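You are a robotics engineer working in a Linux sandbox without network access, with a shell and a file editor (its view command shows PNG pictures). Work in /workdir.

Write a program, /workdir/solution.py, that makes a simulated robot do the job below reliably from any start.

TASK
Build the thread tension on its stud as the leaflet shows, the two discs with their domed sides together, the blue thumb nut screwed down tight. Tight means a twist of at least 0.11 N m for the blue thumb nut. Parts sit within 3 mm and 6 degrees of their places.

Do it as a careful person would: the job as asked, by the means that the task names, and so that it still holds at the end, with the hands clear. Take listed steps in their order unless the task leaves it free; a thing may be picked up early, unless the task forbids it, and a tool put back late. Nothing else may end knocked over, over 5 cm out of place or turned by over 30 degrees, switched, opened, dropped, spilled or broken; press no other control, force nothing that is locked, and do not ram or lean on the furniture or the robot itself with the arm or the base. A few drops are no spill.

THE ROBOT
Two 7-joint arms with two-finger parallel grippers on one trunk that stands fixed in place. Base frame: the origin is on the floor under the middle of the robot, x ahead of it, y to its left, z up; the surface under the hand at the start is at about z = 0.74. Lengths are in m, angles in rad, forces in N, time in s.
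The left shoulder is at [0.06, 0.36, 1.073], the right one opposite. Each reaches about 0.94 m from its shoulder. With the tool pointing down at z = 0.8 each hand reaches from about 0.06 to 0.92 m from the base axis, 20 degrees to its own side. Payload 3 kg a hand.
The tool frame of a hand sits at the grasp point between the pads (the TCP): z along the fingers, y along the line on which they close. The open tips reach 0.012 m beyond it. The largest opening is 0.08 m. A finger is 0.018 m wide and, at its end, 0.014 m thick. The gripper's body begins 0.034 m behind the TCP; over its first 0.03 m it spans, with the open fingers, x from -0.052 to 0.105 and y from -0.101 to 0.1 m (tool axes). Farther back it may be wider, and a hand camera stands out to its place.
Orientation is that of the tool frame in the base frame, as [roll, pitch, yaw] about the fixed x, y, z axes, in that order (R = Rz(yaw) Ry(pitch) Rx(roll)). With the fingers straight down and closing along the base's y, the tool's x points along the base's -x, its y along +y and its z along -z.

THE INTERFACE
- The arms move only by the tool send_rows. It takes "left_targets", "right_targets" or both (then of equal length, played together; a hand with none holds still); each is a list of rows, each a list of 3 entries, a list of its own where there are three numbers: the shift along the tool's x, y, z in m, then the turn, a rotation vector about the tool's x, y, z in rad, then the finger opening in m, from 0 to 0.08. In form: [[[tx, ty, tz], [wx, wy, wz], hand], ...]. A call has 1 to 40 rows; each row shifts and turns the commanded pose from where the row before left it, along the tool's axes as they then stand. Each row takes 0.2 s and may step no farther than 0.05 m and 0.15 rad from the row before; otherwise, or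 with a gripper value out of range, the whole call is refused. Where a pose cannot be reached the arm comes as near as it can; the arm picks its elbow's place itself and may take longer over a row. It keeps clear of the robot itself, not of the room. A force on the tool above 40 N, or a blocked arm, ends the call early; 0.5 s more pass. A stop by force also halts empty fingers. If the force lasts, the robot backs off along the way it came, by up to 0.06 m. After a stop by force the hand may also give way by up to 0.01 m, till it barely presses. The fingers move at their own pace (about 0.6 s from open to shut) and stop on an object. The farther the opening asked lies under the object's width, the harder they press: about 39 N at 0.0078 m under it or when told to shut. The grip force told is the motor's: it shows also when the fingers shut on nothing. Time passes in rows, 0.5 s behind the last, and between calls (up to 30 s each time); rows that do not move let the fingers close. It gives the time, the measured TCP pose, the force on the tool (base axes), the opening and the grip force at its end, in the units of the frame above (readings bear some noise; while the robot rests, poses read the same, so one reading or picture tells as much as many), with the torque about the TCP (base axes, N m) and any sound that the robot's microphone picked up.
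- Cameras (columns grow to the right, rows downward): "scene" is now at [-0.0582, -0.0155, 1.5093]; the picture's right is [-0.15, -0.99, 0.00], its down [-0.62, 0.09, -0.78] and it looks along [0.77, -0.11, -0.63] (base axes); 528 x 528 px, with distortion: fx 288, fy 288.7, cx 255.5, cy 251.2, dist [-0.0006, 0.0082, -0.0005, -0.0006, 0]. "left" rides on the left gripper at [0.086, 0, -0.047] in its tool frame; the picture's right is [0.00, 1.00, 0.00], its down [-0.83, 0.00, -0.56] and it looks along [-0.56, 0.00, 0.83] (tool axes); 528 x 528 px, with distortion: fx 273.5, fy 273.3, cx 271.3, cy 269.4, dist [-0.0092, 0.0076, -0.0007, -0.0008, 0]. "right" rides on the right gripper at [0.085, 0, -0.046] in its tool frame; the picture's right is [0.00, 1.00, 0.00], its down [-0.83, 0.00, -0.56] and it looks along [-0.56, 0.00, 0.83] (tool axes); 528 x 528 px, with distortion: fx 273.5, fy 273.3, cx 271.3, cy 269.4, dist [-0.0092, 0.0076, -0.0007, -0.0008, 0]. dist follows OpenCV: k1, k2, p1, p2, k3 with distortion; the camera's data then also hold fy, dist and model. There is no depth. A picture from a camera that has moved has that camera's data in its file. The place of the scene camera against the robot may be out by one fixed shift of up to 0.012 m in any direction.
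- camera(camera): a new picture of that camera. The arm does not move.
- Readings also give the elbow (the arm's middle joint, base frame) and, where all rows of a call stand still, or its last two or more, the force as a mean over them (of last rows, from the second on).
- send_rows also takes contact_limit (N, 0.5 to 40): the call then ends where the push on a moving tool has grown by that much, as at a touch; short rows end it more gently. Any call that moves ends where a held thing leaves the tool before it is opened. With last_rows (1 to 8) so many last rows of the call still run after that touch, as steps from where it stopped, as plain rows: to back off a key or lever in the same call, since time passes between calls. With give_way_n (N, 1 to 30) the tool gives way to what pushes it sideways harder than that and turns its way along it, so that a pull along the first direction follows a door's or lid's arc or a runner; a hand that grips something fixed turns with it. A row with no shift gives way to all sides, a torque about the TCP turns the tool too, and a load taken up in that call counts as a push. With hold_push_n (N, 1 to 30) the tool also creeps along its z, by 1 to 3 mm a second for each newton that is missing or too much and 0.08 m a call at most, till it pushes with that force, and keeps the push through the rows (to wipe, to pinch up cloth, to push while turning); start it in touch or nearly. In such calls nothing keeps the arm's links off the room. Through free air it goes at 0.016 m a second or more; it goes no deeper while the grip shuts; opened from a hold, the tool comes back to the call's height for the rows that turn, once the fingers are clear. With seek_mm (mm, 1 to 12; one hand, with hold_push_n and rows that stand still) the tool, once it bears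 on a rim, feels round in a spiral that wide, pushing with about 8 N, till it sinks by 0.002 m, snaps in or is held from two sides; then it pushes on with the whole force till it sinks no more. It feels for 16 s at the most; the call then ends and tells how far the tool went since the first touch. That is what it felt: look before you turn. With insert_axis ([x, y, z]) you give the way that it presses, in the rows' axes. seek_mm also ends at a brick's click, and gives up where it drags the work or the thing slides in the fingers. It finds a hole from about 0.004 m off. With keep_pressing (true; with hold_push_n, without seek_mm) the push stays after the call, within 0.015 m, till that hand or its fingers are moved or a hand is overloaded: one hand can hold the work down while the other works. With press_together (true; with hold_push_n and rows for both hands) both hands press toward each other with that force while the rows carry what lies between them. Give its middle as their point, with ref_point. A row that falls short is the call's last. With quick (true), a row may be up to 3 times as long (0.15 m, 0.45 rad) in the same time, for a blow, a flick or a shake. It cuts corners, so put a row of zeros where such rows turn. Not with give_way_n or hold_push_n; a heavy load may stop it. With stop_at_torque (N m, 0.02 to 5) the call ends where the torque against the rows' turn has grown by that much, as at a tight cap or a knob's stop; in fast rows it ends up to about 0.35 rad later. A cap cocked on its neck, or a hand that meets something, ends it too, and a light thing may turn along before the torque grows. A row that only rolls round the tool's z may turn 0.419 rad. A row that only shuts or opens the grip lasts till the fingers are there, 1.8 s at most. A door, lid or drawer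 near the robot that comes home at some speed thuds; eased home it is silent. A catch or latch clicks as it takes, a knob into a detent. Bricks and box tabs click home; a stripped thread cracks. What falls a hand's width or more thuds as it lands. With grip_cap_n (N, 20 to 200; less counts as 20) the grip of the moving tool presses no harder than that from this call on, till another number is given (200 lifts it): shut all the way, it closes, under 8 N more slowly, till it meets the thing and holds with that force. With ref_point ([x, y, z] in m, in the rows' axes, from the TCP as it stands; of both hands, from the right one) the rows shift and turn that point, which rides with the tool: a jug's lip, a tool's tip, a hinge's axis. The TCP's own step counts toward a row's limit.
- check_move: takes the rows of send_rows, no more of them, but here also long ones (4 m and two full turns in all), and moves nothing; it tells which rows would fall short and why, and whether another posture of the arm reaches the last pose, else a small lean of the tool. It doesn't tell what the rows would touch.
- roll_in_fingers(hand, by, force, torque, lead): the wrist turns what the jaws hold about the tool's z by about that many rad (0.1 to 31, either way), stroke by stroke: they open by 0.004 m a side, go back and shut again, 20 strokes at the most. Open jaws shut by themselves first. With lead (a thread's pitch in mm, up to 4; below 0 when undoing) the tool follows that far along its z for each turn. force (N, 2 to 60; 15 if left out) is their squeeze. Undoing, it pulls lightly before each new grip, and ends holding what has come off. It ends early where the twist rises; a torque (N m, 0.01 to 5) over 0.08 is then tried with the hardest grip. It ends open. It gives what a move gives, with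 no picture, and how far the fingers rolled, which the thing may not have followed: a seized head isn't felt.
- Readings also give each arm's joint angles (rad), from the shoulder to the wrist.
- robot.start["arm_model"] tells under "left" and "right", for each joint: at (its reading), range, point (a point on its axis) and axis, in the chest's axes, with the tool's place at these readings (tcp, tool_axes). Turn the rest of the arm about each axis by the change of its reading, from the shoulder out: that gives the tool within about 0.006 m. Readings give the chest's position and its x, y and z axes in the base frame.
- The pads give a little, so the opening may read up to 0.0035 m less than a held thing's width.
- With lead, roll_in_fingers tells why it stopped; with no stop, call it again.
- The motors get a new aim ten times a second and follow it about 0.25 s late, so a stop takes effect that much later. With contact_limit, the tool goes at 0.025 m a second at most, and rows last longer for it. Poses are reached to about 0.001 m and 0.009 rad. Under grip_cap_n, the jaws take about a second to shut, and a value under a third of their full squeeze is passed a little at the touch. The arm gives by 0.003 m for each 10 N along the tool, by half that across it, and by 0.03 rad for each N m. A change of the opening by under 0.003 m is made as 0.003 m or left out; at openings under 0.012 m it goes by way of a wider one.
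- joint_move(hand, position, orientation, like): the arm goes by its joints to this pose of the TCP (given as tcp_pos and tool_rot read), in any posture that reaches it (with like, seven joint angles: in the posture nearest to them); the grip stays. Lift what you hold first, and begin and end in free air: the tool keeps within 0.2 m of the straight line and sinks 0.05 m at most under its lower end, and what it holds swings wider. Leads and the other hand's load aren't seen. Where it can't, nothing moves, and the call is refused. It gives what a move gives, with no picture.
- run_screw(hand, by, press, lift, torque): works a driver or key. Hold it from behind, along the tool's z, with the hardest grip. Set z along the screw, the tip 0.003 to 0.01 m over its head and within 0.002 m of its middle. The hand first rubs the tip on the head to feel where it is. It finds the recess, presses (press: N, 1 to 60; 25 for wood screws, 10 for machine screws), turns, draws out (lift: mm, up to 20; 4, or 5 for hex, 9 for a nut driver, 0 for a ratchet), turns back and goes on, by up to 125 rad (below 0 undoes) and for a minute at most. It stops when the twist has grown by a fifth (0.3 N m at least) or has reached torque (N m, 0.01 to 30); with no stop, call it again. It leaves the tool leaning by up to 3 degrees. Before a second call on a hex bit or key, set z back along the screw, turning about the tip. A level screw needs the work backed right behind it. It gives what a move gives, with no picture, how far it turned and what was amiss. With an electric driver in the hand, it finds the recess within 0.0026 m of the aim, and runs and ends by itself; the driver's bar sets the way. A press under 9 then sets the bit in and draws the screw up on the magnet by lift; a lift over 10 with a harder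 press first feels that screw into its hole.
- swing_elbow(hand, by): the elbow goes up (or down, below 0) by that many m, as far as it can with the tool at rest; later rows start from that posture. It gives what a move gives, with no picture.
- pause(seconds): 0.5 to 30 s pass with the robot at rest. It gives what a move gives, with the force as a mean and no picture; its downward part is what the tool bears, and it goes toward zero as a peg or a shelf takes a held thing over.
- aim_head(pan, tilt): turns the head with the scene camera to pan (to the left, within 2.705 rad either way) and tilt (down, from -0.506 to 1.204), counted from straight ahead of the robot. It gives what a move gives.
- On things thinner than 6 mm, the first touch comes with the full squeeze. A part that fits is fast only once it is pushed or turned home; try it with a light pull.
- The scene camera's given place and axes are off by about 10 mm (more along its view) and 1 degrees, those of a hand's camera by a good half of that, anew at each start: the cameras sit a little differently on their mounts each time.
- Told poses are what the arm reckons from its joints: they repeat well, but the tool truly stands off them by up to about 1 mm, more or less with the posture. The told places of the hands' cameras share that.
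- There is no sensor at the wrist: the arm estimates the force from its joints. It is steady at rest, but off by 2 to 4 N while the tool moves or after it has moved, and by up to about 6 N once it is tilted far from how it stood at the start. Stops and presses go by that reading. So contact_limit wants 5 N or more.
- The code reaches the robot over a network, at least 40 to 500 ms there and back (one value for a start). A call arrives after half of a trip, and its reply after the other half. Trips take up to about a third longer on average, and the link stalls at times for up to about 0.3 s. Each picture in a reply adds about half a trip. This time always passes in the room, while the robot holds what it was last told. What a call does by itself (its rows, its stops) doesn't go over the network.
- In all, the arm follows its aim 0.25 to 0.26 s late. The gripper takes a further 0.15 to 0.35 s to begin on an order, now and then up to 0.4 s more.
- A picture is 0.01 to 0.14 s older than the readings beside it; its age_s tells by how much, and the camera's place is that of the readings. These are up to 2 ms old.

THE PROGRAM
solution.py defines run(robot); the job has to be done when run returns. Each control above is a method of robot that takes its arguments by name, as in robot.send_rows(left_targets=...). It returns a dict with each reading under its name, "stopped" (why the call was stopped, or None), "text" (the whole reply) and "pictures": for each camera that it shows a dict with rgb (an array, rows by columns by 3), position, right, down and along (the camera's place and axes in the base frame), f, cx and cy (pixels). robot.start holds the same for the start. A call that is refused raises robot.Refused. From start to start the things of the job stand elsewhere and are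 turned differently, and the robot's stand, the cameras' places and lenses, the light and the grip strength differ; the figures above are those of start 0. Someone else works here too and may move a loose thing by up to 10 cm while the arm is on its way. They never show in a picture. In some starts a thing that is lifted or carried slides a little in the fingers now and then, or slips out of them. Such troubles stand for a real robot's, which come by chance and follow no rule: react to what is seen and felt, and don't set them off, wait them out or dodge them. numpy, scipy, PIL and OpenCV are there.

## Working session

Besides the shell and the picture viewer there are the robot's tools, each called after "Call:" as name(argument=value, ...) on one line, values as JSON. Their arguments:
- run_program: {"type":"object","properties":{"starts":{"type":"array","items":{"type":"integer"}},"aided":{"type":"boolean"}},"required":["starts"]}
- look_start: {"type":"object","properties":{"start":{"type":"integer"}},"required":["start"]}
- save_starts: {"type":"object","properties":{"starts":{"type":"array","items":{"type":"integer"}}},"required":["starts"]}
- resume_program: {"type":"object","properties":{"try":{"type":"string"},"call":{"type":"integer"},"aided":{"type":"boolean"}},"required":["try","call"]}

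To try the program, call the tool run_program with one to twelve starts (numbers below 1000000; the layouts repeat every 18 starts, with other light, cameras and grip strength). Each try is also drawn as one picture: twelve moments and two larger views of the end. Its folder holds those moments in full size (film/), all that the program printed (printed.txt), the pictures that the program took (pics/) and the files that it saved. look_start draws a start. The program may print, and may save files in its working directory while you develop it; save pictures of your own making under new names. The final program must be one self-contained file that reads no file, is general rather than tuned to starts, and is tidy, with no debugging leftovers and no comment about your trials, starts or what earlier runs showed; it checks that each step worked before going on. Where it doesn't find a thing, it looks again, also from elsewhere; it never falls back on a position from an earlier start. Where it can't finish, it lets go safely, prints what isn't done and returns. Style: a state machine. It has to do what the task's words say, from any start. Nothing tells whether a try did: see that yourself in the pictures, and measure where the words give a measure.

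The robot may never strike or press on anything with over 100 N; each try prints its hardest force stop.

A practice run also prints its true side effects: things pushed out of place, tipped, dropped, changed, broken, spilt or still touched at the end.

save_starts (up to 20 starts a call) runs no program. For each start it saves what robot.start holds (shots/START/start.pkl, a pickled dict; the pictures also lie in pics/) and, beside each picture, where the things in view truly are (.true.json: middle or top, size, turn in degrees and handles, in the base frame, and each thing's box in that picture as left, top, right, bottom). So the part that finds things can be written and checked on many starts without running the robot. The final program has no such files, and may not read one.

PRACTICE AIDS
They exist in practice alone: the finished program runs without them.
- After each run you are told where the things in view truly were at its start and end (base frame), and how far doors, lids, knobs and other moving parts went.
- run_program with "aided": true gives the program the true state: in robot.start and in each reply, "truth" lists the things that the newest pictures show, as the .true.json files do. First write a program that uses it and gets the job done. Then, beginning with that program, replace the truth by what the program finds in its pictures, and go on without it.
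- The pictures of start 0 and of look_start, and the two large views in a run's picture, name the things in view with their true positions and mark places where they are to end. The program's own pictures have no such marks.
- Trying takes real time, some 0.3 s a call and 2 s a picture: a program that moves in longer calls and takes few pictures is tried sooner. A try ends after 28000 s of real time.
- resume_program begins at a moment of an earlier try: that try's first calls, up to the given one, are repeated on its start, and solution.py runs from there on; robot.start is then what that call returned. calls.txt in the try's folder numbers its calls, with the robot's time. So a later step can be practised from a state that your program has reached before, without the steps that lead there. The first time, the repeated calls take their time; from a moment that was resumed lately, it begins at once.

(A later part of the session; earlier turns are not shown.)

Call:
run_program(starts=[200,201,202,203,204,205,206,207,208,209,210,211], aided=false)

```text
start 200: the program ran to its end; ended at 519 s after 215 calls; force stops 0; side effects: none; picture: runs/043_start200/film.png
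truly, at the start (base frame, m): red felt washer middle [0.639, -0.244, 0.764], turned -82.0 degrees; tension disc middle [0.634, 0.211, 0.764], turned -82.0 degrees; tension disc middle [0.648, -0.309, 0.764], turned -82.0 degrees; brass release washer middle [0.652, 0.08, 0.764], turned -82.0 degrees; cone spring middle [0.625, 0.276, 0.771], turned -82.0 degrees; black stop washer middle [0.629, -0.178, 0.764], turned -82.0 degrees; blue thumb nut middle [0.643, 0.146, 0.768], turned -82.0 degrees; short peg board middle [0.639, -0.244, 0.753], turned -82.0 degrees; long peg board middle [0.639, 0.178, 0.753], turned -82.0 degrees; leaflet middle [0.881, -0.137, 0.873], turned -77.0 degrees
truly, at the end (base frame, m): tension disc middle [0.669, -0.026, 0.784], turned -82.0 degrees; tension disc middle [0.669, -0.026, 0.789], turned -37.0 degrees; brass release washer middle [0.668, -0.026, 0.793], turned -45.0 degrees; cone spring middle [0.669, -0.025, 0.804], turned -80.0 degrees; black stop washer middle [0.669, -0.026, 0.814], turned -71.0 degrees; blue thumb nut middle [0.669, -0.026, 0.822], turned -89.0 degrees; short peg board middle [0.639, -0.244, 0.753], turned -82.0 degrees
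The red felt washer is in place.
The tension disc, dome up is in place.
The tension disc, dome down is in place.
The brass release washer is in place.
The cone spring is in place.
The black stop washer is in place.
The twist on the blue thumb nut has reached 0.2 N m.
The blue thumb nut is in place.

start 201: the program ran to its end; ended at 476 s after 206 calls; force stops 0; side effects: none; picture: runs/043_start201/film.png
truly, at the start (base frame, m): red felt washer middle [0.558, -0.084, 0.764], turned -66.0 degrees; tension disc middle [0.543, 0.254, 0.764], turned -109.0 degrees; tension disc middle [0.584, -0.144, 0.764], turned -66.0 degrees; brass release washer middle [0.499, 0.13, 0.764], turned -109.0 degrees; cone spring middle [0.564, 0.317, 0.771], turned -109.0 degrees; black stop washer middle [0.531, -0.024, 0.764], turned -66.0 degrees; blue thumb nut middle [0.521, 0.192, 0.768], turned -109.0 degrees; long peg board middle [0.532, 0.223, 0.753], turned -109.0 degrees; short peg board middle [0.558, -0.084, 0.753], turned -66.0 degrees
truly, at the end (base frame, m): tension disc middle [0.654, 0.085, 0.784], turned -109.0 degrees; tension disc middle [0.654, 0.085, 0.789], turned -89.0 degrees; brass release washer middle [0.654, 0.085, 0.793], turned -108.0 degrees; cone spring middle [0.653, 0.085, 0.804], turned -109.0 degrees; black stop washer middle [0.654, 0.085, 0.814], turned -67.0 degrees; blue thumb nut middle [0.654, 0.085, 0.822], turned -117.0 degrees; long peg board middle [0.532, 0.223, 0.753], turned -109.0 degrees
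The red felt washer is in place.
The tension disc, dome up is in place.
The tension disc, dome down is in place.
The brass release washer is in place.
The cone spring is in place.
The black stop washer is in place.
The twist on the blue thumb nut has reached 0.2 N m.
The blue thumb nut is in place.

start 202: the program ran to its end; ended at 486 s after 219 calls; force stops 0; side effects: none; picture: runs/043_start202/film.png
truly, at the start (base frame, m): red felt washer middle [0.603, -0.196, 0.764], turned -90.0 degrees; tension disc middle [0.66, 0.201, 0.764], turned -122.0 degrees; tension disc middle [0.603, -0.262, 0.764], turned -90.0 degrees; brass release washer middle [0.59, 0.09, 0.764], turned -122.0 degrees; cone spring middle [0.696, 0.257, 0.771], turned -122.0 degrees; black stop washer middle [0.602, -0.13, 0.764], turned -90.0 degrees; blue thumb nut middle [0.625, 0.146, 0.768], turned -122.0 degrees; short peg board middle [0.603, -0.196, 0.753], turned -90.0 degrees; leaflet middle [0.886, -0.177, 0.873], turned -94.0 degrees; long peg board middle [0.643, 0.173, 0.753], turned -122.0 degrees
truly, at the end (base frame, m): red felt washer middle [0.702, -0.081, 0.78], turned -90.0 degrees; tension disc middle [0.702, -0.081, 0.784], turned -122.0 degrees; tension disc middle [0.702, -0.082, 0.789], turned -104.0 degrees; brass release washer middle [0.702, -0.082, 0.793], turned -123.0 degrees; cone spring middle [0.702, -0.082, 0.804], turned -123.0 degrees; black stop washer middle [0.702, -0.081, 0.814], turned -89.0 degrees; blue thumb nut middle [0.702, -0.082, 0.822], turned -144.0 degrees; short peg board middle [0.603, -0.196, 0.753], turned -90.0 degrees
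The red felt washer is in place.
The tension disc, dome up is in place.
The tension disc, dome down is in place.
The brass release washer is in place.
The cone spring is in place.
The black stop washer is in place.
The twist on the blue thumb nut has reached 0.2 N m.
The blue thumb nut is in place.

start 203: the program ran to its end; ended at 575 s after 237 calls; force stops 0; side effects: none; picture: runs/043_start203/film.png
truly, at the start (base frame, m): red felt washer middle [0.564, -0.343, 0.764], turned -126.0 degrees; tension disc middle [0.591, 0.046, 0.764], turned -79.0 degrees; tension disc middle [0.525, -0.396, 0.764], turned -126.0 degrees; brass release washer middle [0.617, -0.084, 0.764], turned -79.0 degrees; cone spring middle [0.579, 0.111, 0.771], turned -79.0 degrees; black stop washer middle [0.603, -0.29, 0.764], turned -126.0 degrees; blue thumb nut middle [0.604, -0.019, 0.768], turned -79.0 degrees; long peg board middle [0.598, 0.013, 0.753], turned -79.0 degrees; short peg board middle [0.564, -0.343, 0.753], turned -126.0 degrees
truly, at the end (base frame, m): red felt washer middle [0.646, -0.188, 0.78], turned -127.0 degrees; tension disc middle [0.646, -0.188, 0.784], turned -78.0 degrees; tension disc middle [0.646, -0.188, 0.789], turned -126.0 degrees; brass release washer middle [0.646, -0.188, 0.793], turned -42.0 degrees; cone spring middle [0.647, -0.189, 0.804], turned 16.0 degrees; black stop washer middle [0.646, -0.188, 0.814], turned -125.0 degrees; blue thumb nut middle [0.646, -0.188, 0.822], turned -83.0 degrees; short peg board middle [0.564, -0.343, 0.753], turned -126.0 degrees
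The red felt washer is in place.
The tension disc, dome up is in place.
The tension disc, dome down is in place.
The brass release washer is in place.
The cone spring has left the fingers; looking for it.
The cone spring is in place.
The black stop washer is in place.
The twist on the blue thumb nut has reached 0.2 N m.
The blue thumb nut is in place.

start 204: the program ran to its end; ended at 546 s after 202 calls; force stops 0; side effects: none; picture: runs/043_start204/film.png
truly, at the start (base frame, m): red felt washer middle [0.702, -0.216, 0.764], turned -60.0 degrees; tension disc middle [0.645, 0.311, 0.764], turned -80.0 degrees; tension disc middle [0.735, -0.273, 0.764], turned -60.0 degrees; brass release washer middle [0.669, 0.181, 0.764], turned -80.0 degrees; cone spring middle [0.633, 0.376, 0.771], turned -80.0 degrees; black stop washer middle [0.668, -0.159, 0.764], turned -60.0 degrees; blue thumb nut middle [0.657, 0.246, 0.768], turned -80.0 degrees; long peg board middle [0.651, 0.279, 0.753], turned -80.0 degrees; short peg board middle [0.702, -0.216, 0.753], turned -60.0 degrees
truly, at the end (base frame, m): tension disc middle [0.692, 0.022, 0.784], turned -79.0 degrees; tension disc middle [0.693, 0.022, 0.789], turned -59.0 degrees; brass release washer middle [0.692, 0.022, 0.793], turned -42.0 degrees; cone spring middle [0.693, 0.023, 0.804], turned -79.0 degrees; black stop washer middle [0.693, 0.022, 0.814], turned -60.0 degrees; blue thumb nut middle [0.692, 0.022, 0.822], turned -90.0 degrees; long peg board middle [0.651, 0.279, 0.753], turned -80.0 degrees
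The red felt washer is in place.
The tension disc, dome up is in place.
The tension disc, dome down is in place.
The brass release washer is in place.
The cone spring is in place.
The black stop washer is in place.
The twist on the blue thumb nut has reached 0.2 N m.
The blue thumb nut is in place.

start 205: the program ran to its end; ended at 795 s after 386 calls; force stops 0; side effects: none; picture: runs/043_start205/film.png
truly, at the start (base frame, m): red felt washer middle [0.775, -0.127, 0.764], turned -92.0 degrees; tension disc middle [0.688, 0.252, 0.764], turned -114.0 degrees; tension disc middle [0.773, -0.193, 0.764], turned -92.0 degrees; brass release washer middle [0.635, 0.131, 0.764], turned -114.0 degrees; cone spring middle [0.714, 0.312, 0.771], turned -114.0 degrees; black stop washer middle [0.778, -0.062, 0.764], turned -92.0 degrees; blue thumb nut middle [0.661, 0.191, 0.768], turned -114.0 degrees; long peg board middle [0.675, 0.221, 0.753], turned -114.0 degrees; short peg board middle [0.775, -0.127, 0.753], turned -92.0 degrees
truly, at the end (base frame, m): tension disc middle [0.702, 0.057, 0.784], turned -110.0 degrees; tension disc middle [0.702, 0.058, 0.789], turned -93.0 degrees; brass release washer middle [0.702, 0.057, 0.793], turned -113.0 degrees; cone spring middle [0.7, 0.058, 0.804], turned -81.0 degrees; black stop washer middle [0.701, 0.057, 0.814], turned -96.0 degrees; blue thumb nut middle [0.702, 0.058, 0.822], turned -123.0 degrees
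The red felt washer is in place.
The tension disc, dome up is in place.
The tension disc, dome down is in place.
The brass release washer is in place.
The cone spring has left the fingers; looking for it.
The cone spring is in place.
The black stop washer is in place.
The twist on the blue thumb nut has reached 0.2 N m.
The blue thumb nut is in place.

start 206: the program ran to its end; ended at 515 s after 232 calls; force stops 0; side effects: none; picture: runs/043_start206/film.png
truly, at the start (base frame, m): red felt washer middle [0.71, -0.009, 0.764], turned -60.0 degrees; tension disc middle [0.636, 0.397, 0.764], turned -55.0 degrees; tension disc middle [0.743, -0.066, 0.764], turned -60.0 degrees; brass release washer middle [0.711, 0.289, 0.764], turned -55.0 degrees; cone spring middle [0.599, 0.452, 0.771], turned -55.0 degrees; black stop washer middle [0.677, 0.048, 0.764], turned -60.0 degrees; blue thumb nut middle [0.674, 0.343, 0.768], turned -55.0 degrees; short peg board middle [0.71, -0.009, 0.753], turned -60.0 degrees; long peg board middle [0.655, 0.37, 0.753], turned -55.0 degrees
truly, at the end (base frame, m): tension disc middle [0.75, 0.158, 0.784], turned -56.0 degrees; tension disc middle [0.75, 0.159, 0.789], turned -39.0 degrees; brass release washer middle [0.749, 0.159, 0.793], turned -42.0 degrees; cone spring middle [0.749, 0.157, 0.804], turned -42.0 degrees; black stop washer middle [0.749, 0.158, 0.814], turned -60.0 degrees; blue thumb nut middle [0.75, 0.158, 0.822], turned -63.0 degrees; long peg board middle [0.655, 0.37, 0.753], turned -55.0 degrees
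The red felt washer is in place.
The tension disc, dome up is in place.
The tension disc, dome down is in place.
The brass release washer is in place.
The cone spring is in place.
The black stop washer is in place.
The twist on the blue thumb nut has reached 0.2 N m.
The blue thumb nut is in place.

start 207: the program ran to its end; ended at 585 s after 244 calls; force stops 0; side effects: none; picture: runs/043_start207/film.png
truly, at the start (base frame, m): red felt washer middle [0.695, -0.13, 0.764], turned -99.0 degrees; tension disc middle [0.652, 0.22, 0.764], turned -100.0 degrees; tension disc middle [0.684, -0.195, 0.764], turned -99.0 degrees; brass release washer middle [0.628, 0.09, 0.764], turned -100.0 degrees; cone spring middle [0.664, 0.285, 0.771], turned -100.0 degrees; black stop washer middle [0.705, -0.065, 0.764], turned -99.0 degrees; blue thumb nut middle [0.64, 0.155, 0.768], turned -100.0 degrees; long peg board middle [0.646, 0.187, 0.753], turned -100.0 degrees; short peg board middle [0.695, -0.13, 0.753], turned -99.0 degrees
truly, at the end (base frame, m): tension disc middle [0.725, 0.084, 0.784], turned -101.0 degrees; tension disc middle [0.725, 0.084, 0.789], turned -101.0 degrees; brass release washer middle [0.725, 0.085, 0.793], turned -100.0 degrees; cone spring middle [0.725, 0.085, 0.804], turned -100.0 degrees; black stop washer middle [0.725, 0.085, 0.814], turned -103.0 degrees; blue thumb nut middle [0.725, 0.085, 0.822], turned -121.0 degrees
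The red felt washer is in place.
The tension disc, dome up is in place.
The tension disc, dome down is in place.
The brass release washer is in place.
The cone spring is in place.
The black stop washer is in place.
The twist on the blue thumb nut has reached 0.2 N m.
The blue thumb nut is in place.

start 208: the program ran to its end; ended at 615 s after 266 calls; force stops 0; side effects: none; picture: runs/043_start208/film.png
truly, at the start (base frame, m): red felt washer middle [0.792, -0.057, 0.764], turned -99.0 degrees; tension disc middle [0.748, 0.444, 0.764], turned -76.0 degrees; tension disc middle [0.782, -0.123, 0.764], turned -99.0 degrees; brass release washer middle [0.779, 0.316, 0.764], turned -76.0 degrees; cone spring middle [0.732, 0.509, 0.771], turned -76.0 degrees; blue thumb nut middle [0.764, 0.38, 0.768], turned -76.0 degrees
truly, at the end (base frame, m): tension disc middle [0.798, 0.14, 0.784], turned -75.0 degrees; tension disc middle [0.797, 0.14, 0.789], turned -99.0 degrees; brass release washer middle [0.797, 0.14, 0.793], turned -46.0 degrees; cone spring middle [0.797, 0.139, 0.804], turned -76.0 degrees; black stop washer middle [0.797, 0.14, 0.814], turned -100.0 degrees; blue thumb nut middle [0.797, 0.14, 0.822], turned -85.0 degrees
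The red felt washer is in place.
The tension disc, dome up is in place.
The tension disc, dome down is in place.
The brass release washer is in place.
The cone spring is in place.
The black stop washer is in place.
The twist on the blue thumb nut has reached 0.2 N m.
The blue thumb nut is in place.

start 209: the program ran to its end; ended at 492 s after 224 calls; force stops 0; side effects: none; picture: runs/043_start209/film.png
truly, at the start (base frame, m): red felt washer middle [0.579, -0.275, 0.764], turned -93.0 degrees; tension disc middle [0.504, 0.116, 0.764], turned -63.0 degrees; tension disc middle [0.576, -0.341, 0.764], turned -93.0 degrees; brass release washer middle [0.564, -0.002, 0.764], turned -63.0 degrees; cone spring middle [0.474, 0.175, 0.771], turned -63.0 degrees; black stop washer middle [0.582, -0.209, 0.764], turned -93.0 degrees; blue thumb nut middle [0.534, 0.057, 0.768], turned -63.0 degrees; long peg board middle [0.519, 0.086, 0.753], turned -63.0 degrees; short peg board middle [0.579, -0.275, 0.753], turned -93.0 degrees; leaflet middle [0.814, -0.037, 0.873], turned -103.0 degrees
truly, at the end (base frame, m): tension disc middle [0.627, -0.072, 0.784], turned -64.0 degrees; brass release washer middle [0.627, -0.072, 0.793], turned -42.0 degrees; cone spring middle [0.626, -0.073, 0.804], turned -64.0 degrees; blue thumb nut middle [0.626, -0.072, 0.822], turned -78.0 degrees; short peg board middle [0.579, -0.275, 0.753], turned -93.0 degrees
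The red felt washer is in place.
The tension disc, dome up is in place.
The tension disc, dome down is in place.
The brass release washer is in place.
The cone spring is in place.
The black stop washer is in place.
The twist on the blue thumb nut has reached 0.2 N m.
The blue thumb nut is in place.

start 210: the program ran to its end; ended at 461 s after 206 calls; force stops 0; side effects: none; picture: runs/043_start210/film.png
truly, at the start (base frame, m): red felt washer middle [0.719, -0.017, 0.764], turned -85.0 degrees; tension disc middle [0.64, 0.449, 0.764], turned -113.0 degrees; tension disc middle [0.724, -0.083, 0.764], turned -85.0 degrees; brass release washer middle [0.589, 0.327, 0.764], turned -113.0 degrees; cone spring middle [0.666, 0.509, 0.771], turned -113.0 degrees; black stop washer middle [0.713, 0.049, 0.764], turned -85.0 degrees; blue thumb nut middle [0.615, 0.388, 0.768], turned -113.0 degrees; long peg board middle [0.627, 0.418, 0.753], turned -113.0 degrees; short peg board middle [0.719, -0.017, 0.753], turned -85.0 degrees
truly, at the end (base frame, m): tension disc middle [0.616, 0.138, 0.784], turned -113.0 degrees; tension disc middle [0.616, 0.138, 0.789], turned -101.0 degrees; brass release washer middle [0.616, 0.138, 0.793], turned -113.0 degrees; cone spring middle [0.616, 0.139, 0.804], turned -111.0 degrees; black stop washer middle [0.616, 0.138, 0.814], turned -84.0 degrees; blue thumb nut middle [0.616, 0.138, 0.822], turned -122.0 degrees; long peg board middle [0.627, 0.418, 0.753], turned -113.0 degrees
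The red felt washer is in place.
The tension disc, dome up is in place.
The tension disc, dome down is in place.
The brass release washer is in place.
The cone spring is in place.
The black stop washer is in place.
The twist on the blue thumb nut has reached 0.2 N m.
The blue thumb nut is in place.

start 211: the program ran to its end; ended at 510 s after 212 calls; force stops 0; side effects: none; picture: runs/043_start211/film.png
truly, at the start (base frame, m): red felt washer middle [0.656, -0.157, 0.764], turned -92.0 degrees; tension disc middle [0.594, 0.198, 0.764], turned -97.0 degrees; tension disc middle [0.654, -0.223, 0.764], turned -92.0 degrees; brass release washer middle [0.579, 0.067, 0.764], turned -97.0 degrees; cone spring middle [0.602, 0.264, 0.771], turned -97.0 degrees; black stop washer middle [0.659, -0.091, 0.764], turned -92.0 degrees; blue thumb nut middle [0.587, 0.133, 0.768], turned -97.0 degrees; short peg board middle [0.656, -0.157, 0.753], turned -92.0 degrees; long peg board middle [0.59, 0.165, 0.753], turned -97.0 degrees; leaflet middle [0.892, 0.005, 0.873], turned -83.0 degrees
truly, at the end (base frame, m): tension disc middle [0.721, 0.014, 0.784], turned -97.0 degrees; tension disc middle [0.721, 0.014, 0.789], turned -92.0 degrees; brass release washer middle [0.721, 0.014, 0.793], turned -97.0 degrees; cone spring middle [0.719, 0.014, 0.804], turned -97.0 degrees; black stop washer middle [0.72, 0.014, 0.814], turned -92.0 degrees; blue thumb nut middle [0.72, 0.014, 0.822], turned -115.0 degrees
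The red felt washer is in place.
The tension disc, dome up is in place.
The tension disc, dome down is in place.
The brass release washer is in place.
The cone spring is in place.
The black stop washer is in place.
The twist on the blue thumb nut has reached 0.2 N m.
The blue thumb nut is in place.
```

```bash
cd /workdir; cmp solution.py dev/prog_043.py && echo same; wc -l solution.py; ls runs | tail -14; ls runs/043_start200; ls runs/043_start200/pics | tail -5; cat dev/mont.py
```

```text
same
1514 solution.py
041_start113
042_start113
043_start200
043_start201
043_start202
043_start203
043_start204
043_start205
043_start206
043_start207
043_start208
043_start209
043_start210
043_start211
calls.txt
film
film.png
pics
printed.txt
solution.py
194_left.png
198_left.json
198_left.png
254_left.json
254_left.png
import sys
from PIL import Image, ImageDraw
def mont(files,out='/tmp/m.png',cols=3,crop=None,scale=1,rot=True):
    ims=[]
    for f in files:
        im=Image.open(f).convert('RGB') if isinstance(f,str) else Image.fromarray(f)
        if crop: im=im.crop(crop)
        if rot: im=im.rotate(180)
        im=im.resize((int(im.width*scale),int(im.height*scale)),Image.BICUBIC)
        if isinstance(f,str): ImageDraw.Draw(im).text((3,3),f.split('/')[-1],fill=(255,255,0))
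        ims.append(im)
    w,h=ims[0].size; rows=(len(ims)+cols-1)//cols
    M=Image.new('RGB',(w*cols,h*rows))
    for i,im in enumerate(ims): M.paste(im,((i%cols)*w,(i//cols)*h))
    M.save(out)
```

```bash
cd /workdir; sed -n 1,520p solution.py
```

```text
"""Builds the thread tension on its stud: felt, two discs dome to dome, brass washer, spring, stop washer, nut.

Each part is found by the hand cameras, measured from two sides, picked up, brought over the stud's tip by sight and
threaded on. A close look confirms it before the next one is fetched. The state machine is the class Job at the end.
"""
from contextlib import suppress
from dataclasses import dataclass
from enum import Enum, auto
from functools import cached_property
from itertools import product, starmap

import cv2
import numpy as np
from scipy import ndimage
from scipy.spatial.transform import Rotation

UP = np.array([0.0, 0.0, 1.0])
DOWN_TOOL = np.diag([-1.0, 1.0, -1.0])


def unit(vector):
    return vector / np.linalg.norm(vector)


def apart(one, other):
    return np.linalg.norm(one[:2] - other[:2])


def at_height(place, z):
    return np.r_[place[:2], z]


def angle_between(one, other):
    return np.arccos(np.clip(unit(one) @ unit(other), -1, 1))


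def turn(axis, angle):
    return Rotation.from_euler(axis, angle).as_matrix()


def rotvec(vector):
    return Rotation.from_rotvec(vector).as_matrix()


def hand_axes(yaw=0.0, pitch=0.0):
    """Tool axes with the camera looking toward yaw and the fingers down, their tips tilted ahead by pitch."""
    return turn("yz", [-pitch, yaw]) @ DOWN_TOOL


def pitch_to_level(axis):
    """The pitch of the hand at which this direction, given in tool axes, points up."""
    return np.arctan2(-axis[0], -axis[2])


def surest(findings):
    return max(findings, key=lambda finding: finding[1])


def flipped(pose):
    return np.r_[pose[:3], -pose[3:]]


def rings(profile, count=40):
    """Points of a body of revolution given as (radius, height) pairs."""
    angle = np.linspace(0, 2 * np.pi, count, endpoint=False)
    return np.vstack([np.c_[r * np.cos(angle), r * np.sin(angle), np.full(count, z)] for r, z in profile])


def rounded_rectangle(half_x, half_y, radius, z):
    arc = np.linspace(0, np.pi / 2, 7)
    return np.vstack([np.c_[sx * (half_x - radius) + radius * np.cos(arc + k * np.pi / 2),
                            sy * (half_y - radius) + radius * np.sin(arc + k * np.pi / 2), np.full(7, z)]
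                      for k, (sx, sy) in enumerate([(1, 1), (-1, 1), (-1, -1), (1, -1)])])


def bevelled(radius, low, high, bevel):
    return ((radius - bevel, low), (radius, low + bevel), (radius, high - bevel), (radius - bevel, high))


# ---------------------------------------------------------------- the things of the job

@dataclass(frozen=True)
class Part:
    """A part as it goes on the stud. Its pose is six numbers: its middle and the direction of its axis."""
    name: str
    colour: str
    profile: tuple          # (radius, height) of its outline, from the underside up
    girth: float            # the height at which it is widest
    upper: tuple = ()       # rings that show on its upper side
    lower: tuple = ()       # and on its underside
    sided: bool = False     # whether it matters which way up it goes
    sure: float = 0.42      # the least sureness at which it counts as seen

    @property
    def radius(self):
        return max(r for r, _ in self.profile)

    @property
    def height(self):
        return max(z for _, z in self.profile)

    def lying(self, place, z):
        """Its pose when it lies level at this place with its underside at z."""
        return np.r_[place[:2], z + self.height / 2, UP]

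    def on_axis(self, pose, height):
        return pose[:3] + unit(pose[3:]) * (height - self.height / 2)

    def placed(self, points, pose):
        axis = unit(pose[3:6])
        across = unit(np.cross(axis, [0.6, 0.3, -0.74]))
        return (points - UP * self.height / 2) @ np.array([across, np.cross(axis, across), axis]) + pose[:3]


FELT = Part("red felt washer", "red", bevelled(0.0149, 0, 0.0042, 0.0006), 0.002, ((0.0036, 0.0041),))
DOME_UP = Part("tension disc, dome up", "steel", ((0.017, 0), (0.017, 0.0022), (0.005, 0.0044)), 0.0011,
               ((0.017, 0.0022), (0.0038, 0.0043)), ((0.017, 0), (0.0038, 0.0001)), True)
DOME_DOWN = Part("tension disc, dome down", "steel", ((0.005, 0), (0.017, 0.0022), (0.017, 0.0044)), 0.0033,
                 ((0.017, 0.0044), (0.0038, 0.0043)), ((0.017, 0.0022), (0.0038, 0.0001)), True)
BRASS = Part("brass release washer", "brass", bevelled(0.0135, 0, 0.004, 0.0005), 0.002, ((0.0038, 0.004),))
SPRING = Part("cone spring", "wire", ((0.0103, 0.0006), (0.011, 0.0014), (0.0076, 0.0169), (0.0069, 0.0177)), 0.002,
              sided=True, sure=0.3)
STOP = Part("black stop washer", "black", bevelled(0.010, 0, 0.004, 0.0006), 0.002)
NUT = Part("blue thumb nut", "blue", ((0.007, 0),) + bevelled(0.0119, 0.003, 0.012, 0.0006), 0.007,
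           ((0.0032, 0.0116),), ((0.0032, 0.0002), (0.007, 0)), True)
COILS = rings([(0.0108 - 0.22 * z, z) for z in np.linspace(0.001, 0.0165, 7)], 24)
SPRING_LEAN = 1.82              # of its axis, when it lies on its side
LEAFLET_ORDER = (FELT, DOME_UP, DOME_DOWN, BRASS, SPRING, STOP, NUT)

TABLE_Z = 0.74
BOARD_Z, PEG_Z, PLATE_Z = TABLE_Z + 0.012, TABLE_Z + 0.022, TABLE_Z + 0.038
LEVELS = (PEG_Z, BOARD_Z, TABLE_Z, PLATE_Z)     # what a loose part can lie on
STUD_LENGTH, PITCH = 0.048, 0.001
TIP_Z = PLATE_Z + STUD_LENGTH
PLATE = np.vstack([rounded_rectangle(0.0298, 0.0477, 0.012, z) for z in (0, -0.0074)])
BASE = np.vstack([PLATE] + [rounded_rectangle(half_x, half_y, 0.002, TABLE_Z - PLATE_Z)
                            for half_x, half_y in ((0.025, 0.04), (0.014, 0.062))])
STUD = ((0.003, 0), (0.003, STUD_LENGTH - 0.0011), (0.0019, STUD_LENGTH))

# The black pad of one finger in tool axes, y counted from half the opening, and its four sharp edges.
PAD = np.array([[-0.0077, 0.0025, -0.0063], [-0.0077, 0.0079, -0.0063], [0.0088, 0.0081, -0.006],
                [0.0088, 0.0094, -0.006], [0.0088, 0.0094, 0.0095], [0.0088, 0.002, 0.0095]])
PAD_EDGES = np.array([[0, 1], [1, 2], [3, 4], [4, 5], [6, 7], [7, 8], [9, 10], [10, 11]])
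FINGER = np.array([[x, y, z] for x in (-0.01, 0.01)
                   for y, z in ((-0.001, 0.012), (0.015, 0.012), (-0.001, -0.007), (0.012, -0.036), (0.036, -0.036))])
MOUNT_SPREAD = np.array([0.008, 0.008, 0.015, 0.01, 0.01, 0.01])    # how far a hand camera may sit off its told place


def both_fingers(points, opening):
    one = points + [0, opening / 2, 0]
    return np.vstack([one, one * [1, -1, 1]])


# ---------------------------------------------------------------- pictures

MAP_CORNER, MAP_CELL, MAP_SHAPE = np.array([1.05, 0.7]), 0.0015, (500, 870)     # the table, seen from above


def map_place(cell):
    return MAP_CORNER - MAP_CELL * np.asarray(cell)


def map_cell(place):
    cell = np.round((MAP_CORNER - np.asarray(place)[..., :2]) / MAP_CELL).astype(int)
    return tuple(np.moveaxis(cell.clip(0, np.subtract(MAP_SHAPE, 1)), -1, 0))


def map_points(z):
    return np.dstack([map_place(np.moveaxis(np.indices(MAP_SHAPE), 0, -1)), np.full(MAP_SHAPE, z)])


def ramp(value, zero_at, one_at):
    return np.clip((value - zero_at) / (one_at - zero_at), 0, 1)


def gradients(image):
    return [cv2.Sobel(image, cv2.CV_32F, *order) / 8 for order in ((1, 0), (0, 1))]


def sample(image, pixels):
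    return cv2.remap(image, pixels[None].astype(np.float32), None, cv2.INTER_LINEAR)[0]


class View:
    """A picture with its camera. fix = the camera's shift and turn from its told place, in its own axes."""

    def __init__(self, picture, fix=np.zeros(6), mount=None, opening=0.08):
        self.rgb = np.ascontiguousarray(picture["rgb"])
        self.size = self.rgb.shape[0]
        u, _, vt = np.linalg.svd(np.array([picture["right"], picture["down"], picture["along"]], float).T)
        self.told_axes, self.told_place = u @ vt, np.array(picture["position"], float)
        self.focal = np.array([picture["f"], picture.get("fy", picture["f"])])
        self.centre = np.array([picture["cx"], picture["cy"]])
        self.dist = np.array(picture.get("dist", np.zeros(5)), float)
        self.fix, self.opening, self.map_pixels = fix, opening, {}
        if mount is not None:
            self.tool_axes = self.told_axes @ mount[0].T
            self.tcp = self.told_place - self.tool_axes @ mount[1]

    def camera(self, fix=None):
        fix = self.fix if fix is None else fix
        return self.told_axes @ rotvec(fix[3:]), self.told_place + self.told_axes @ fix[:3]

    def pixels(self, points, fix=None):
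        axes, place = self.camera(fix)
        seen = (points - place) @ axes
        depth = np.maximum(seen[..., 2], 0.01)
        x, y = np.clip(seen[..., 0] / depth, -2, 2), np.clip(seen[..., 1] / depth, -2, 2)
        k1, k2, p1, p2, k3 = self.dist
        r2 = x * x + y * y
        gain = 1 + r2 * (k1 + r2 * (k2 + r2 * k3))
        return np.stack([x * gain + 2 * p1 * x * y + p2 * (r2 + 2 * x * x),
                         y * gain + 2 * p2 * x * y + p1 * (r2 + 2 * y * y)], -1) * self.focal + self.centre

    def from_tool(self, points):
        return points @ self.tool_axes.T + self.tcp

    def pose_from_tool(self, pose):
        return np.r_[self.from_tool(pose[:3]), self.tool_axes @ pose[3:]]

    def along_sight(self, point, z):
        """The point at height z that hides, or is hidden by, the given one."""
        place = self.camera()[1]
        return place + (point - place) * (z - place[2]) / (point[2] - place[2])

    def covered_by(self, bodies, margin=2):
        mask = np.zeros((self.size, self.size), np.uint8)
        for points in bodies:
            cv2.fillConvexPoly(mask, cv2.convexHull(self.pixels(points).round().astype(np.int32)), 1)
        return cv2.dilate(mask, np.ones((2 * margin + 1,) * 2, np.uint8)) > 0

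    @cached_property
    def hand_mask(self):
        mask = self.covered_by(np.split(self.from_tool(both_fingers(FINGER, self.opening)), 2))
        mask[int(self.pixels(self.from_tool(np.array([0.012, 0, -0.024])))[1]):] = True
        return mask

    @cached_property
    def soft(self):
        return cv2.GaussianBlur(self.rgb.astype(np.float32), (0, 0), 0.6)

    @cached_property
    def shades(self):
        """Log brightness, redness and yellowness of each pixel, counted from those of the table."""
        red, green, blue = np.log(self.soft + 6).transpose(2, 0, 1)
        shades = np.dstack([green, red - green, green - blue])
        u, v = self.pixels(map_points(TABLE_Z)[130:-30:4, 100:-70:4]).reshape(-1, 2).T.round().astype(int)
        inside = (u >= 0) & (u < self.size) & (v >= 0) & (v < self.size)
        u, v = u[inside], v[inside]
        return shades - np.median(shades[v, u][~self.hand_mask[v, u]], axis=0)

    @cached_property
    def colours(self):
        """How much each pixel looks like each material, from 0 to 1."""
        light, redness, yellowness = self.shades.transpose(2, 0, 1)
        warmth = redness + yellowness
        grey = ramp(yellowness, -0.35, -0.2) * ramp(redness, -0.2, -0.12)
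        ripple = ndimage.grey_opening(ndimage.grey_closing(np.abs(light - cv2.medianBlur(light, 5)), 5), 5)
        glint = ramp(ndimage.grey_closing(light, 7), -1.0, -0.7)
        colours = {
            "red": ramp(redness - yellowness, 0.2, 0.45) * ramp(redness, 0.25, 0.45),
            "blue": ramp(yellowness, -0.3, -0.55),
            "brass": ramp(yellowness - redness, 0.2, 0.4) * ramp(yellowness, 0.35, 0.5),
            "black": ramp(light, -0.6, -0.9) * ramp(warmth, 0.4, 0.2) * grey,
            "steel": ramp(warmth, -0.04, -0.1) * ramp(light, -0.65, -0.45) * grey,
            "wire": ramp(warmth, 0.35, 0.15) * ramp(ripple - 2 * np.median(ripple), 0.008, 0.025) * grey * glint,
            "table": ramp(warmth, -0.055, -0.03) * ramp(warmth, 0.15, 0.08) * ramp(light, -0.6, -0.4),
            "wood": ramp(warmth, 0.15, 0.3) * ramp(np.abs(yellowness - redness), 0.3, 0.15),
            "seen": np.ones_like(light)}
        return {name: (share * ~self.hand_mask).astype(np.float32) for name, share in colours.items()}

    def from_above(self, colour, z):
        """A material's share, laid out on the map of the table as if everything lay at height z."""
        if z not in self.map_pixels:
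            self.map_pixels[z] = self.pixels(map_points(z)).astype(np.float32)
        return cv2.remap(self.colours[colour], self.map_pixels[z], None, cv2.INTER_LINEAR)

    @cached_property
    def slopes(self):
        return np.dstack(gradients(self.soft[..., 1]))

    @cached_property
    def edge_maps(self):
        """How clearly an edge runs through each pixel, for eight directions of its normal."""
        gx, gy = gradients(cv2.GaussianBlur(self.soft, (0, 0), 1.0))
        xx, xy, yy = (gx * gx).sum(2), (gx * gy).sum(2), (gy * gy).sum(2)
        slope = [np.sqrt(np.abs(c * c * xx + 2 * c * s * xy + s * s * yy))
                 for c, s in ((float(np.cos(a)), float(np.sin(a))) for a in np.arange(8) * np.pi / 8)]
        return np.stack([np.tanh(np.maximum(slope[k] - slope[k - 4], 0) / 6) for k in range(8)])


# ---------------------------------------------------------------- fitting outlines to edges

def silhouette(pixels):
    corners = cv2.convexHull(pixels.astype(np.float32), returnPoints=False).ravel()
    return np.c_[corners, np.roll(corners, -1)]


def closed_line(pixels):
    return np.c_[np.arange(len(pixels)), np.roll(np.arange(len(pixels)), -1)]


@dataclass
class Outline:
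    """Lines of a model in one picture: corners(parameters) gives pixels, lines(pixels) the pairs that are joined."""
    view: View
    corners: object
    lines: object = silhouette
    hidden: np.ndarray = None

    def trace(self, parameters, gap=1.5):
        """Points along the lines in view: their pixels, their normals, and how they are mixed from the corners."""
        pixels = self.corners(parameters)
        pairs = self.lines(pixels)
        length = np.linalg.norm(pixels[pairs[:, 1]] - pixels[pairs[:, 0]], axis=1) + 1e-9
        ends = np.cumsum(length)
        way = np.arange(gap / 2, ends[-1], gap)
        k = np.searchsorted(ends, way)
        share = 1 - (ends[k] - way) / length[k]
        mix = np.zeros((len(k), len(pixels)))
        mix[np.arange(len(k)), pairs[k, 0]], mix[np.arange(len(k)), pairs[k, 1]] = 1 - share, share
        at = mix @ pixels
        normal = (pixels[pairs[k, 1]] - pixels[pairs[k, 0]])[:, ::-1] * [1, -1] / length[k, None]
        shown = ((at > 4) & (at < self.view.size - 5)).all(1)
        if self.hidden is not None:
            shown[shown] = ~self.hidden[at[shown, 1].round().astype(int), at[shown, 0].round().astype(int)]
        return at[shown], normal[shown], mix[shown]


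def nearest_edges(image, at, normal, reach):
    """Offset along each normal to the likeliest edge, and that edge's contrast."""
    steps = np.arange(-reach - 1, reach + 1.01, 0.5)
    profile = 0
    for side in (-1, 0, 1):
        where = (at + side * normal[:, ::-1] * [1, -1])[:, None] + steps[:, None] * normal[:, None]
        profile = profile + cv2.remap(image, where.astype(np.float32), None, cv2.INTER_CUBIC,
                                      borderMode=cv2.BORDER_REPLICATE) / 3
    slope, steps = np.linalg.norm(profile[:, 2:] - profile[:, :-2], axis=2), steps[1:-1]
    peaks = (slope[:, 1:-1] >= slope[:, :-2]) & (slope[:, 1:-1] > slope[:, 2:])
    merit = peaks * np.sqrt(slope[:, 1:-1]) * np.exp(-0.5 * (steps[1:-1] / reach) ** 2)
    k, row = merit.argmax(1) + 1, np.arange(len(at))
    before, top, after = slope[row, k - 1], slope[row, k], slope[row, k + 1]
    fraction = np.clip((before - after) / np.minimum(before - 2 * top + after, -1e-6), -1, 1)
    return steps[k] + 0.25 * fraction, top * peaks.any(1)


def fit(outlines, expected, spread, start=None, reaches=(4, 3, 2, 1.5, 1.5)):
    """Parameters that lay the outlines on edges, and for each outline the share of it that lies on one."""
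    expected, firmness = np.array(expected, float), np.array(spread, float) ** -2
    x = expected.copy() if start is None else np.array(start, float)
    for reach in reaches:
        rows, offsets, contrasts = [], [], []
        for outline in outlines:
            at, normal, mix = outline.trace(x)
            offset, contrast = nearest_edges(outline.view.soft, at, normal, reach) if len(at) else (np.zeros(0),) * 2
            moved = [mix @ outline.corners(x + step) - at for step in np.eye(len(x)) * 1e-6]
            rows.append(np.stack([(m * normal).sum(1) / 1e-6 for m in moved], 1))
            offsets.append(offset)
            contrasts.append(contrast)
        jacobian, offset = np.vstack(rows), np.concatenate(offsets)
        trust, step = np.clip((np.concatenate(contrasts) - 2) / 8, 0, 1), np.zeros(len(x))
        for power in (1, 1, 1, 2, 2, 2):
            weight = 2 * trust / (1 + ((offset - jacobian @ step) / (reach / 4)) ** 2) ** power
            step = np.linalg.solve(jacobian.T @ (jacobian * weight[:, None]) + np.diag(firmness),
                                   jacobian.T @ (weight * offset) + firmness * (expected - x))
        x = x + step
    support = [np.mean((np.abs(o - r @ step) < 0.8) & (c > 3.5)) if len(o) else 0.0
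               for r, o, c in zip(rows, offsets, contrasts)]
    return x, np.array(support)


def slide(outlines, x, directions, span):
    """Coarse search within span pixels: the parameters, changed along two directions, and how well they suit."""
    total, count = np.zeros((2 * span + 1,) * 2, np.float32), 0
    maps = outlines[0].view.edge_maps
    size = maps.shape[1]
    for outline in outlines:
        at, normal, _ = outline.trace(x, gap=2.5)
        bins = np.round(np.arctan2(normal[:, 1], normal[:, 0]) / (np.pi / 8)).astype(int) % 8
        for (u, v), k in zip(at.round().astype(int), bins):
            top, left = max(v - span, 0), max(u - span, 0)
            patch = maps[k, top:min(v + span + 1, size), left:min(u + span + 1, size)]
            total[top - v + span:, left - u + span:][:patch.shape[0], :patch.shape[1]] += patch
        count += len(at)
    v, u = np.unravel_index(total.argmax(), total.shape)
    middle = lambda values: outlines[0].corners(values).mean(0)
    target = middle(x) + [u - span, v - span]
    for _ in range(2):
        response = np.stack([middle(x + 1e-4 * d) - middle(x) for d in directions], 1) / 1e-4
        x = x + np.linalg.lstsq(response, target - middle(x), rcond=None)[0] @ directions
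    return x, total.max() / max(count, 1)


def pad_outline(view):
    """The finger pads, as a function of the camera's fix (the first six parameters)."""
    points = view.from_tool(both_fingers(PAD, view.opening))
    return Outline(view, lambda x: view.pixels(points, x[:6]), lambda pixels: PAD_EDGES)


def calibrate_on_pads(view):
    """The camera's fix from where the finger pads show, and how well they were seen."""
    outlines = [pad_outline(view)]
    guesses = [slide(outlines, np.array([0, 0, depth, 0, 0, 0]), np.eye(6)[:2], 60)
               for depth in np.arange(-0.036, 0.03, 0.002)]
    start = surest(guesses)[0]
    fix, support = fit(outlines, np.zeros(6), MOUNT_SPREAD * [2, 2, 2, 0.2, 0.2, 1], start)
    return fix, support[0]


# ---------------------------------------------------------------- finding things

def annulus(inner, outer):
    reach = int(outer / MAP_CELL) + 1
    radius = MAP_CELL * np.hypot(*np.mgrid[-reach:reach + 1, -reach:reach + 1])
    return ((radius >= inner) & (radius <= outer)).astype(np.float32)


def mean_over(image, kernel):
    return cv2.filter2D(image, -1, kernel / kernel.sum(), borderType=cv2.BORDER_CONSTANT)


def widened(mask, distance):
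    return cv2.distanceTransform((~mask).astype(np.uint8), cv2.DIST_L2, 5) * MAP_CELL <= distance


def narrowed(mask, distance):
    return ~widened(~mask, distance)


def peaks(score, least, most=4):
    """The cells of the best separate peaks of a map."""
    cells = np.argwhere((score >= least) & (score == ndimage.maximum_filter(score, 21)))
    return sorted(map(tuple, cells), key=lambda cell: -score[cell])[:most]


def posed(points, pose):
    """Points of the base, counted from the foot of its stud, at pose = (place, yaw)."""
    return points @ turn("z", pose[3]).T + pose[:3]


def find_base(view):
    """Pose of the base in one picture and how sure that is."""
    steel, seen = view.from_above("steel", PLATE_Z), view.from_above("seen", PLATE_Z)
    along, across = MAP_CELL * np.mgrid[-48:49, -48:49]
    yaws, scores = np.arange(-np.pi / 2, np.pi / 2, np.pi / 12), []
    for yaw in yaws:
        beyond = np.maximum(np.abs(along * np.cos(yaw) + across * np.sin(yaw)) - 0.03,
                            np.abs(across * np.cos(yaw) - along * np.sin(yaw)) - 0.048)
        inside, around = (beyond < -0.002).astype(np.float32), (np.abs(beyond - 0.01) < 0.004).astype(np.float32)
        scores.append(mean_over(steel, inside) - mean_over(steel + 1 - seen, around))
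    best, found = np.max(scores, 0), [(None, 0.0)]
    for cell in peaks(best, 0.3):
        guess = np.r_[map_place(cell), PLATE_Z, yaws[np.argmax([score[cell] for score in scores])]]
        plate = Outline(view, lambda x: view.pixels(posed(PLATE, x)), hidden=view.hand_mask)
        pose, support = fit([plate], guess, [0.01, 0.01, 1e-4, 0.3])
        found.append((pose, support[0] * best[cell]))
    return surest(found)


def hull_of(cells):
    mask = np.zeros(MAP_SHAPE, np.uint8)
    if len(cells[0]):
        cv2.fillConvexPoly(mask, cv2.convexHull(np.stack(cells[::-1], 1).astype(np.int32)), 1)
    return mask > 0


def find_stud(view, base, bare_from, hidden):
    """The base's pose and the stud's tip in a close picture, and how sure that is. It is bare above bare_from."""
    def outline(points):
        return Outline(view, lambda x: view.pixels(posed(points @ rotvec([x[4], x[5], 0]).T, x)), hidden=hidden)
    outlines = [outline(PLATE), outline(rings(((STUD[0][0], bare_from - PLATE_Z),) + STUD[1:], 20))]
    expected = np.r_[base[:2], PLATE_Z, base[3], 0, 0]
    starts = [expected] + [slide(outlines, expected + [0, 0, 0, yaw, 0, 0], np.eye(6)[:2], 25)[0]
                           for yaw in (0, -0.08, 0.08)]
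    x, support = max((fit(outlines, expected, [0.01, 0.01, 0.002, 0.1, 0.008, 0.008], start) for start in starts),
                     key=lambda found: 3 * found[1][0] + found[1][1])
    return x[:4], posed(rotvec([x[4], x[5], 0]) @ UP * STUD_LENGTH, x), support[0]


def shadow_on_map(view, points, z):
    """The cells at height z that a body fills or hides."""
    return hull_of(map_cell([view.along_sight(point, z) for point in points]))


def base_on_map(view, base, z):
    return shadow_on_map(view, posed(np.vstack([BASE, rings(STUD, 8)]), base), z)


def table_top(view, z):
    """The cells at height z that lie over the table, as far as the picture shows it."""
    return widened(hull_of(np.nonzero(narrowed(view.from_above("table", z) > 0.5, 0.012))), 0.002)


def large_things(view, base, z):
    """Cells taken by something large that is neither table, board nor base: the leaflet above all."""
    other = view.from_above("seen", z) - view.from_above("table", z) - view.from_above("wood", z)
    other = (mean_over(other, annulus(0, 0.004)) > 0.5) & ~widened(base_on_map(view, base, z), 0.004)
    other = narrowed(widened(ndimage.binary_fill_holes(other), 0.006), 0.006)
    return widened(narrowed(other, 0.03), 0.03)


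def sightings(view, part, base):
    """Places clear of the base where something of the part's colour and size lies, each with its score."""
    z = PEG_Z + 0.005
    colour, taken = view.from_above(part.colour, z), base_on_map(view, base, z)
    if part is SPRING:      # grey wire has no colour of its own: the rims of other parts look like it
        for other in (FELT, DOME_UP, BRASS, STOP, NUT):
            middles = mean_over(view.from_above(other.colour, z), annulus(0, 0.75 * other.radius)) > 0.7
            taken |= widened(middles, 0.6 * other.radius + 0.002)
    ground = np.minimum(view.from_above("table", z) + view.from_above("wood", z), 1 - colour)
    ground = np.where(taken | (view.from_above("seen", z) < 1), np.float32(0.5), ground)
    clear = part.radius + part.height / 2 + 0.002
    ring = annulus(clear, clear + 0.006)
    bearing = np.arctan2(*(np.indices(ring.shape) - len(ring) // 2)) // (np.pi / 4) % 8
    around = np.sort([mean_over(ground, ring * (bearing == k)) for k in range(8)], axis=0)
    score = mean_over(colour, annulus(0.25 * part.radius, 0.8 * part.radius)) * around[:4].mean(0)
    score -= 0.2 * (1 - mean_over(colour, annulus(0, part.radius)))
    score[taken | large_things(view, base, z) | ~table_top(view, z)] = 0
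    return [(view.along_sight(np.r_[map_place(cell), z], PEG_Z + part.height / 2), score[cell])
            for cell in peaks(score, 0.2)]
```

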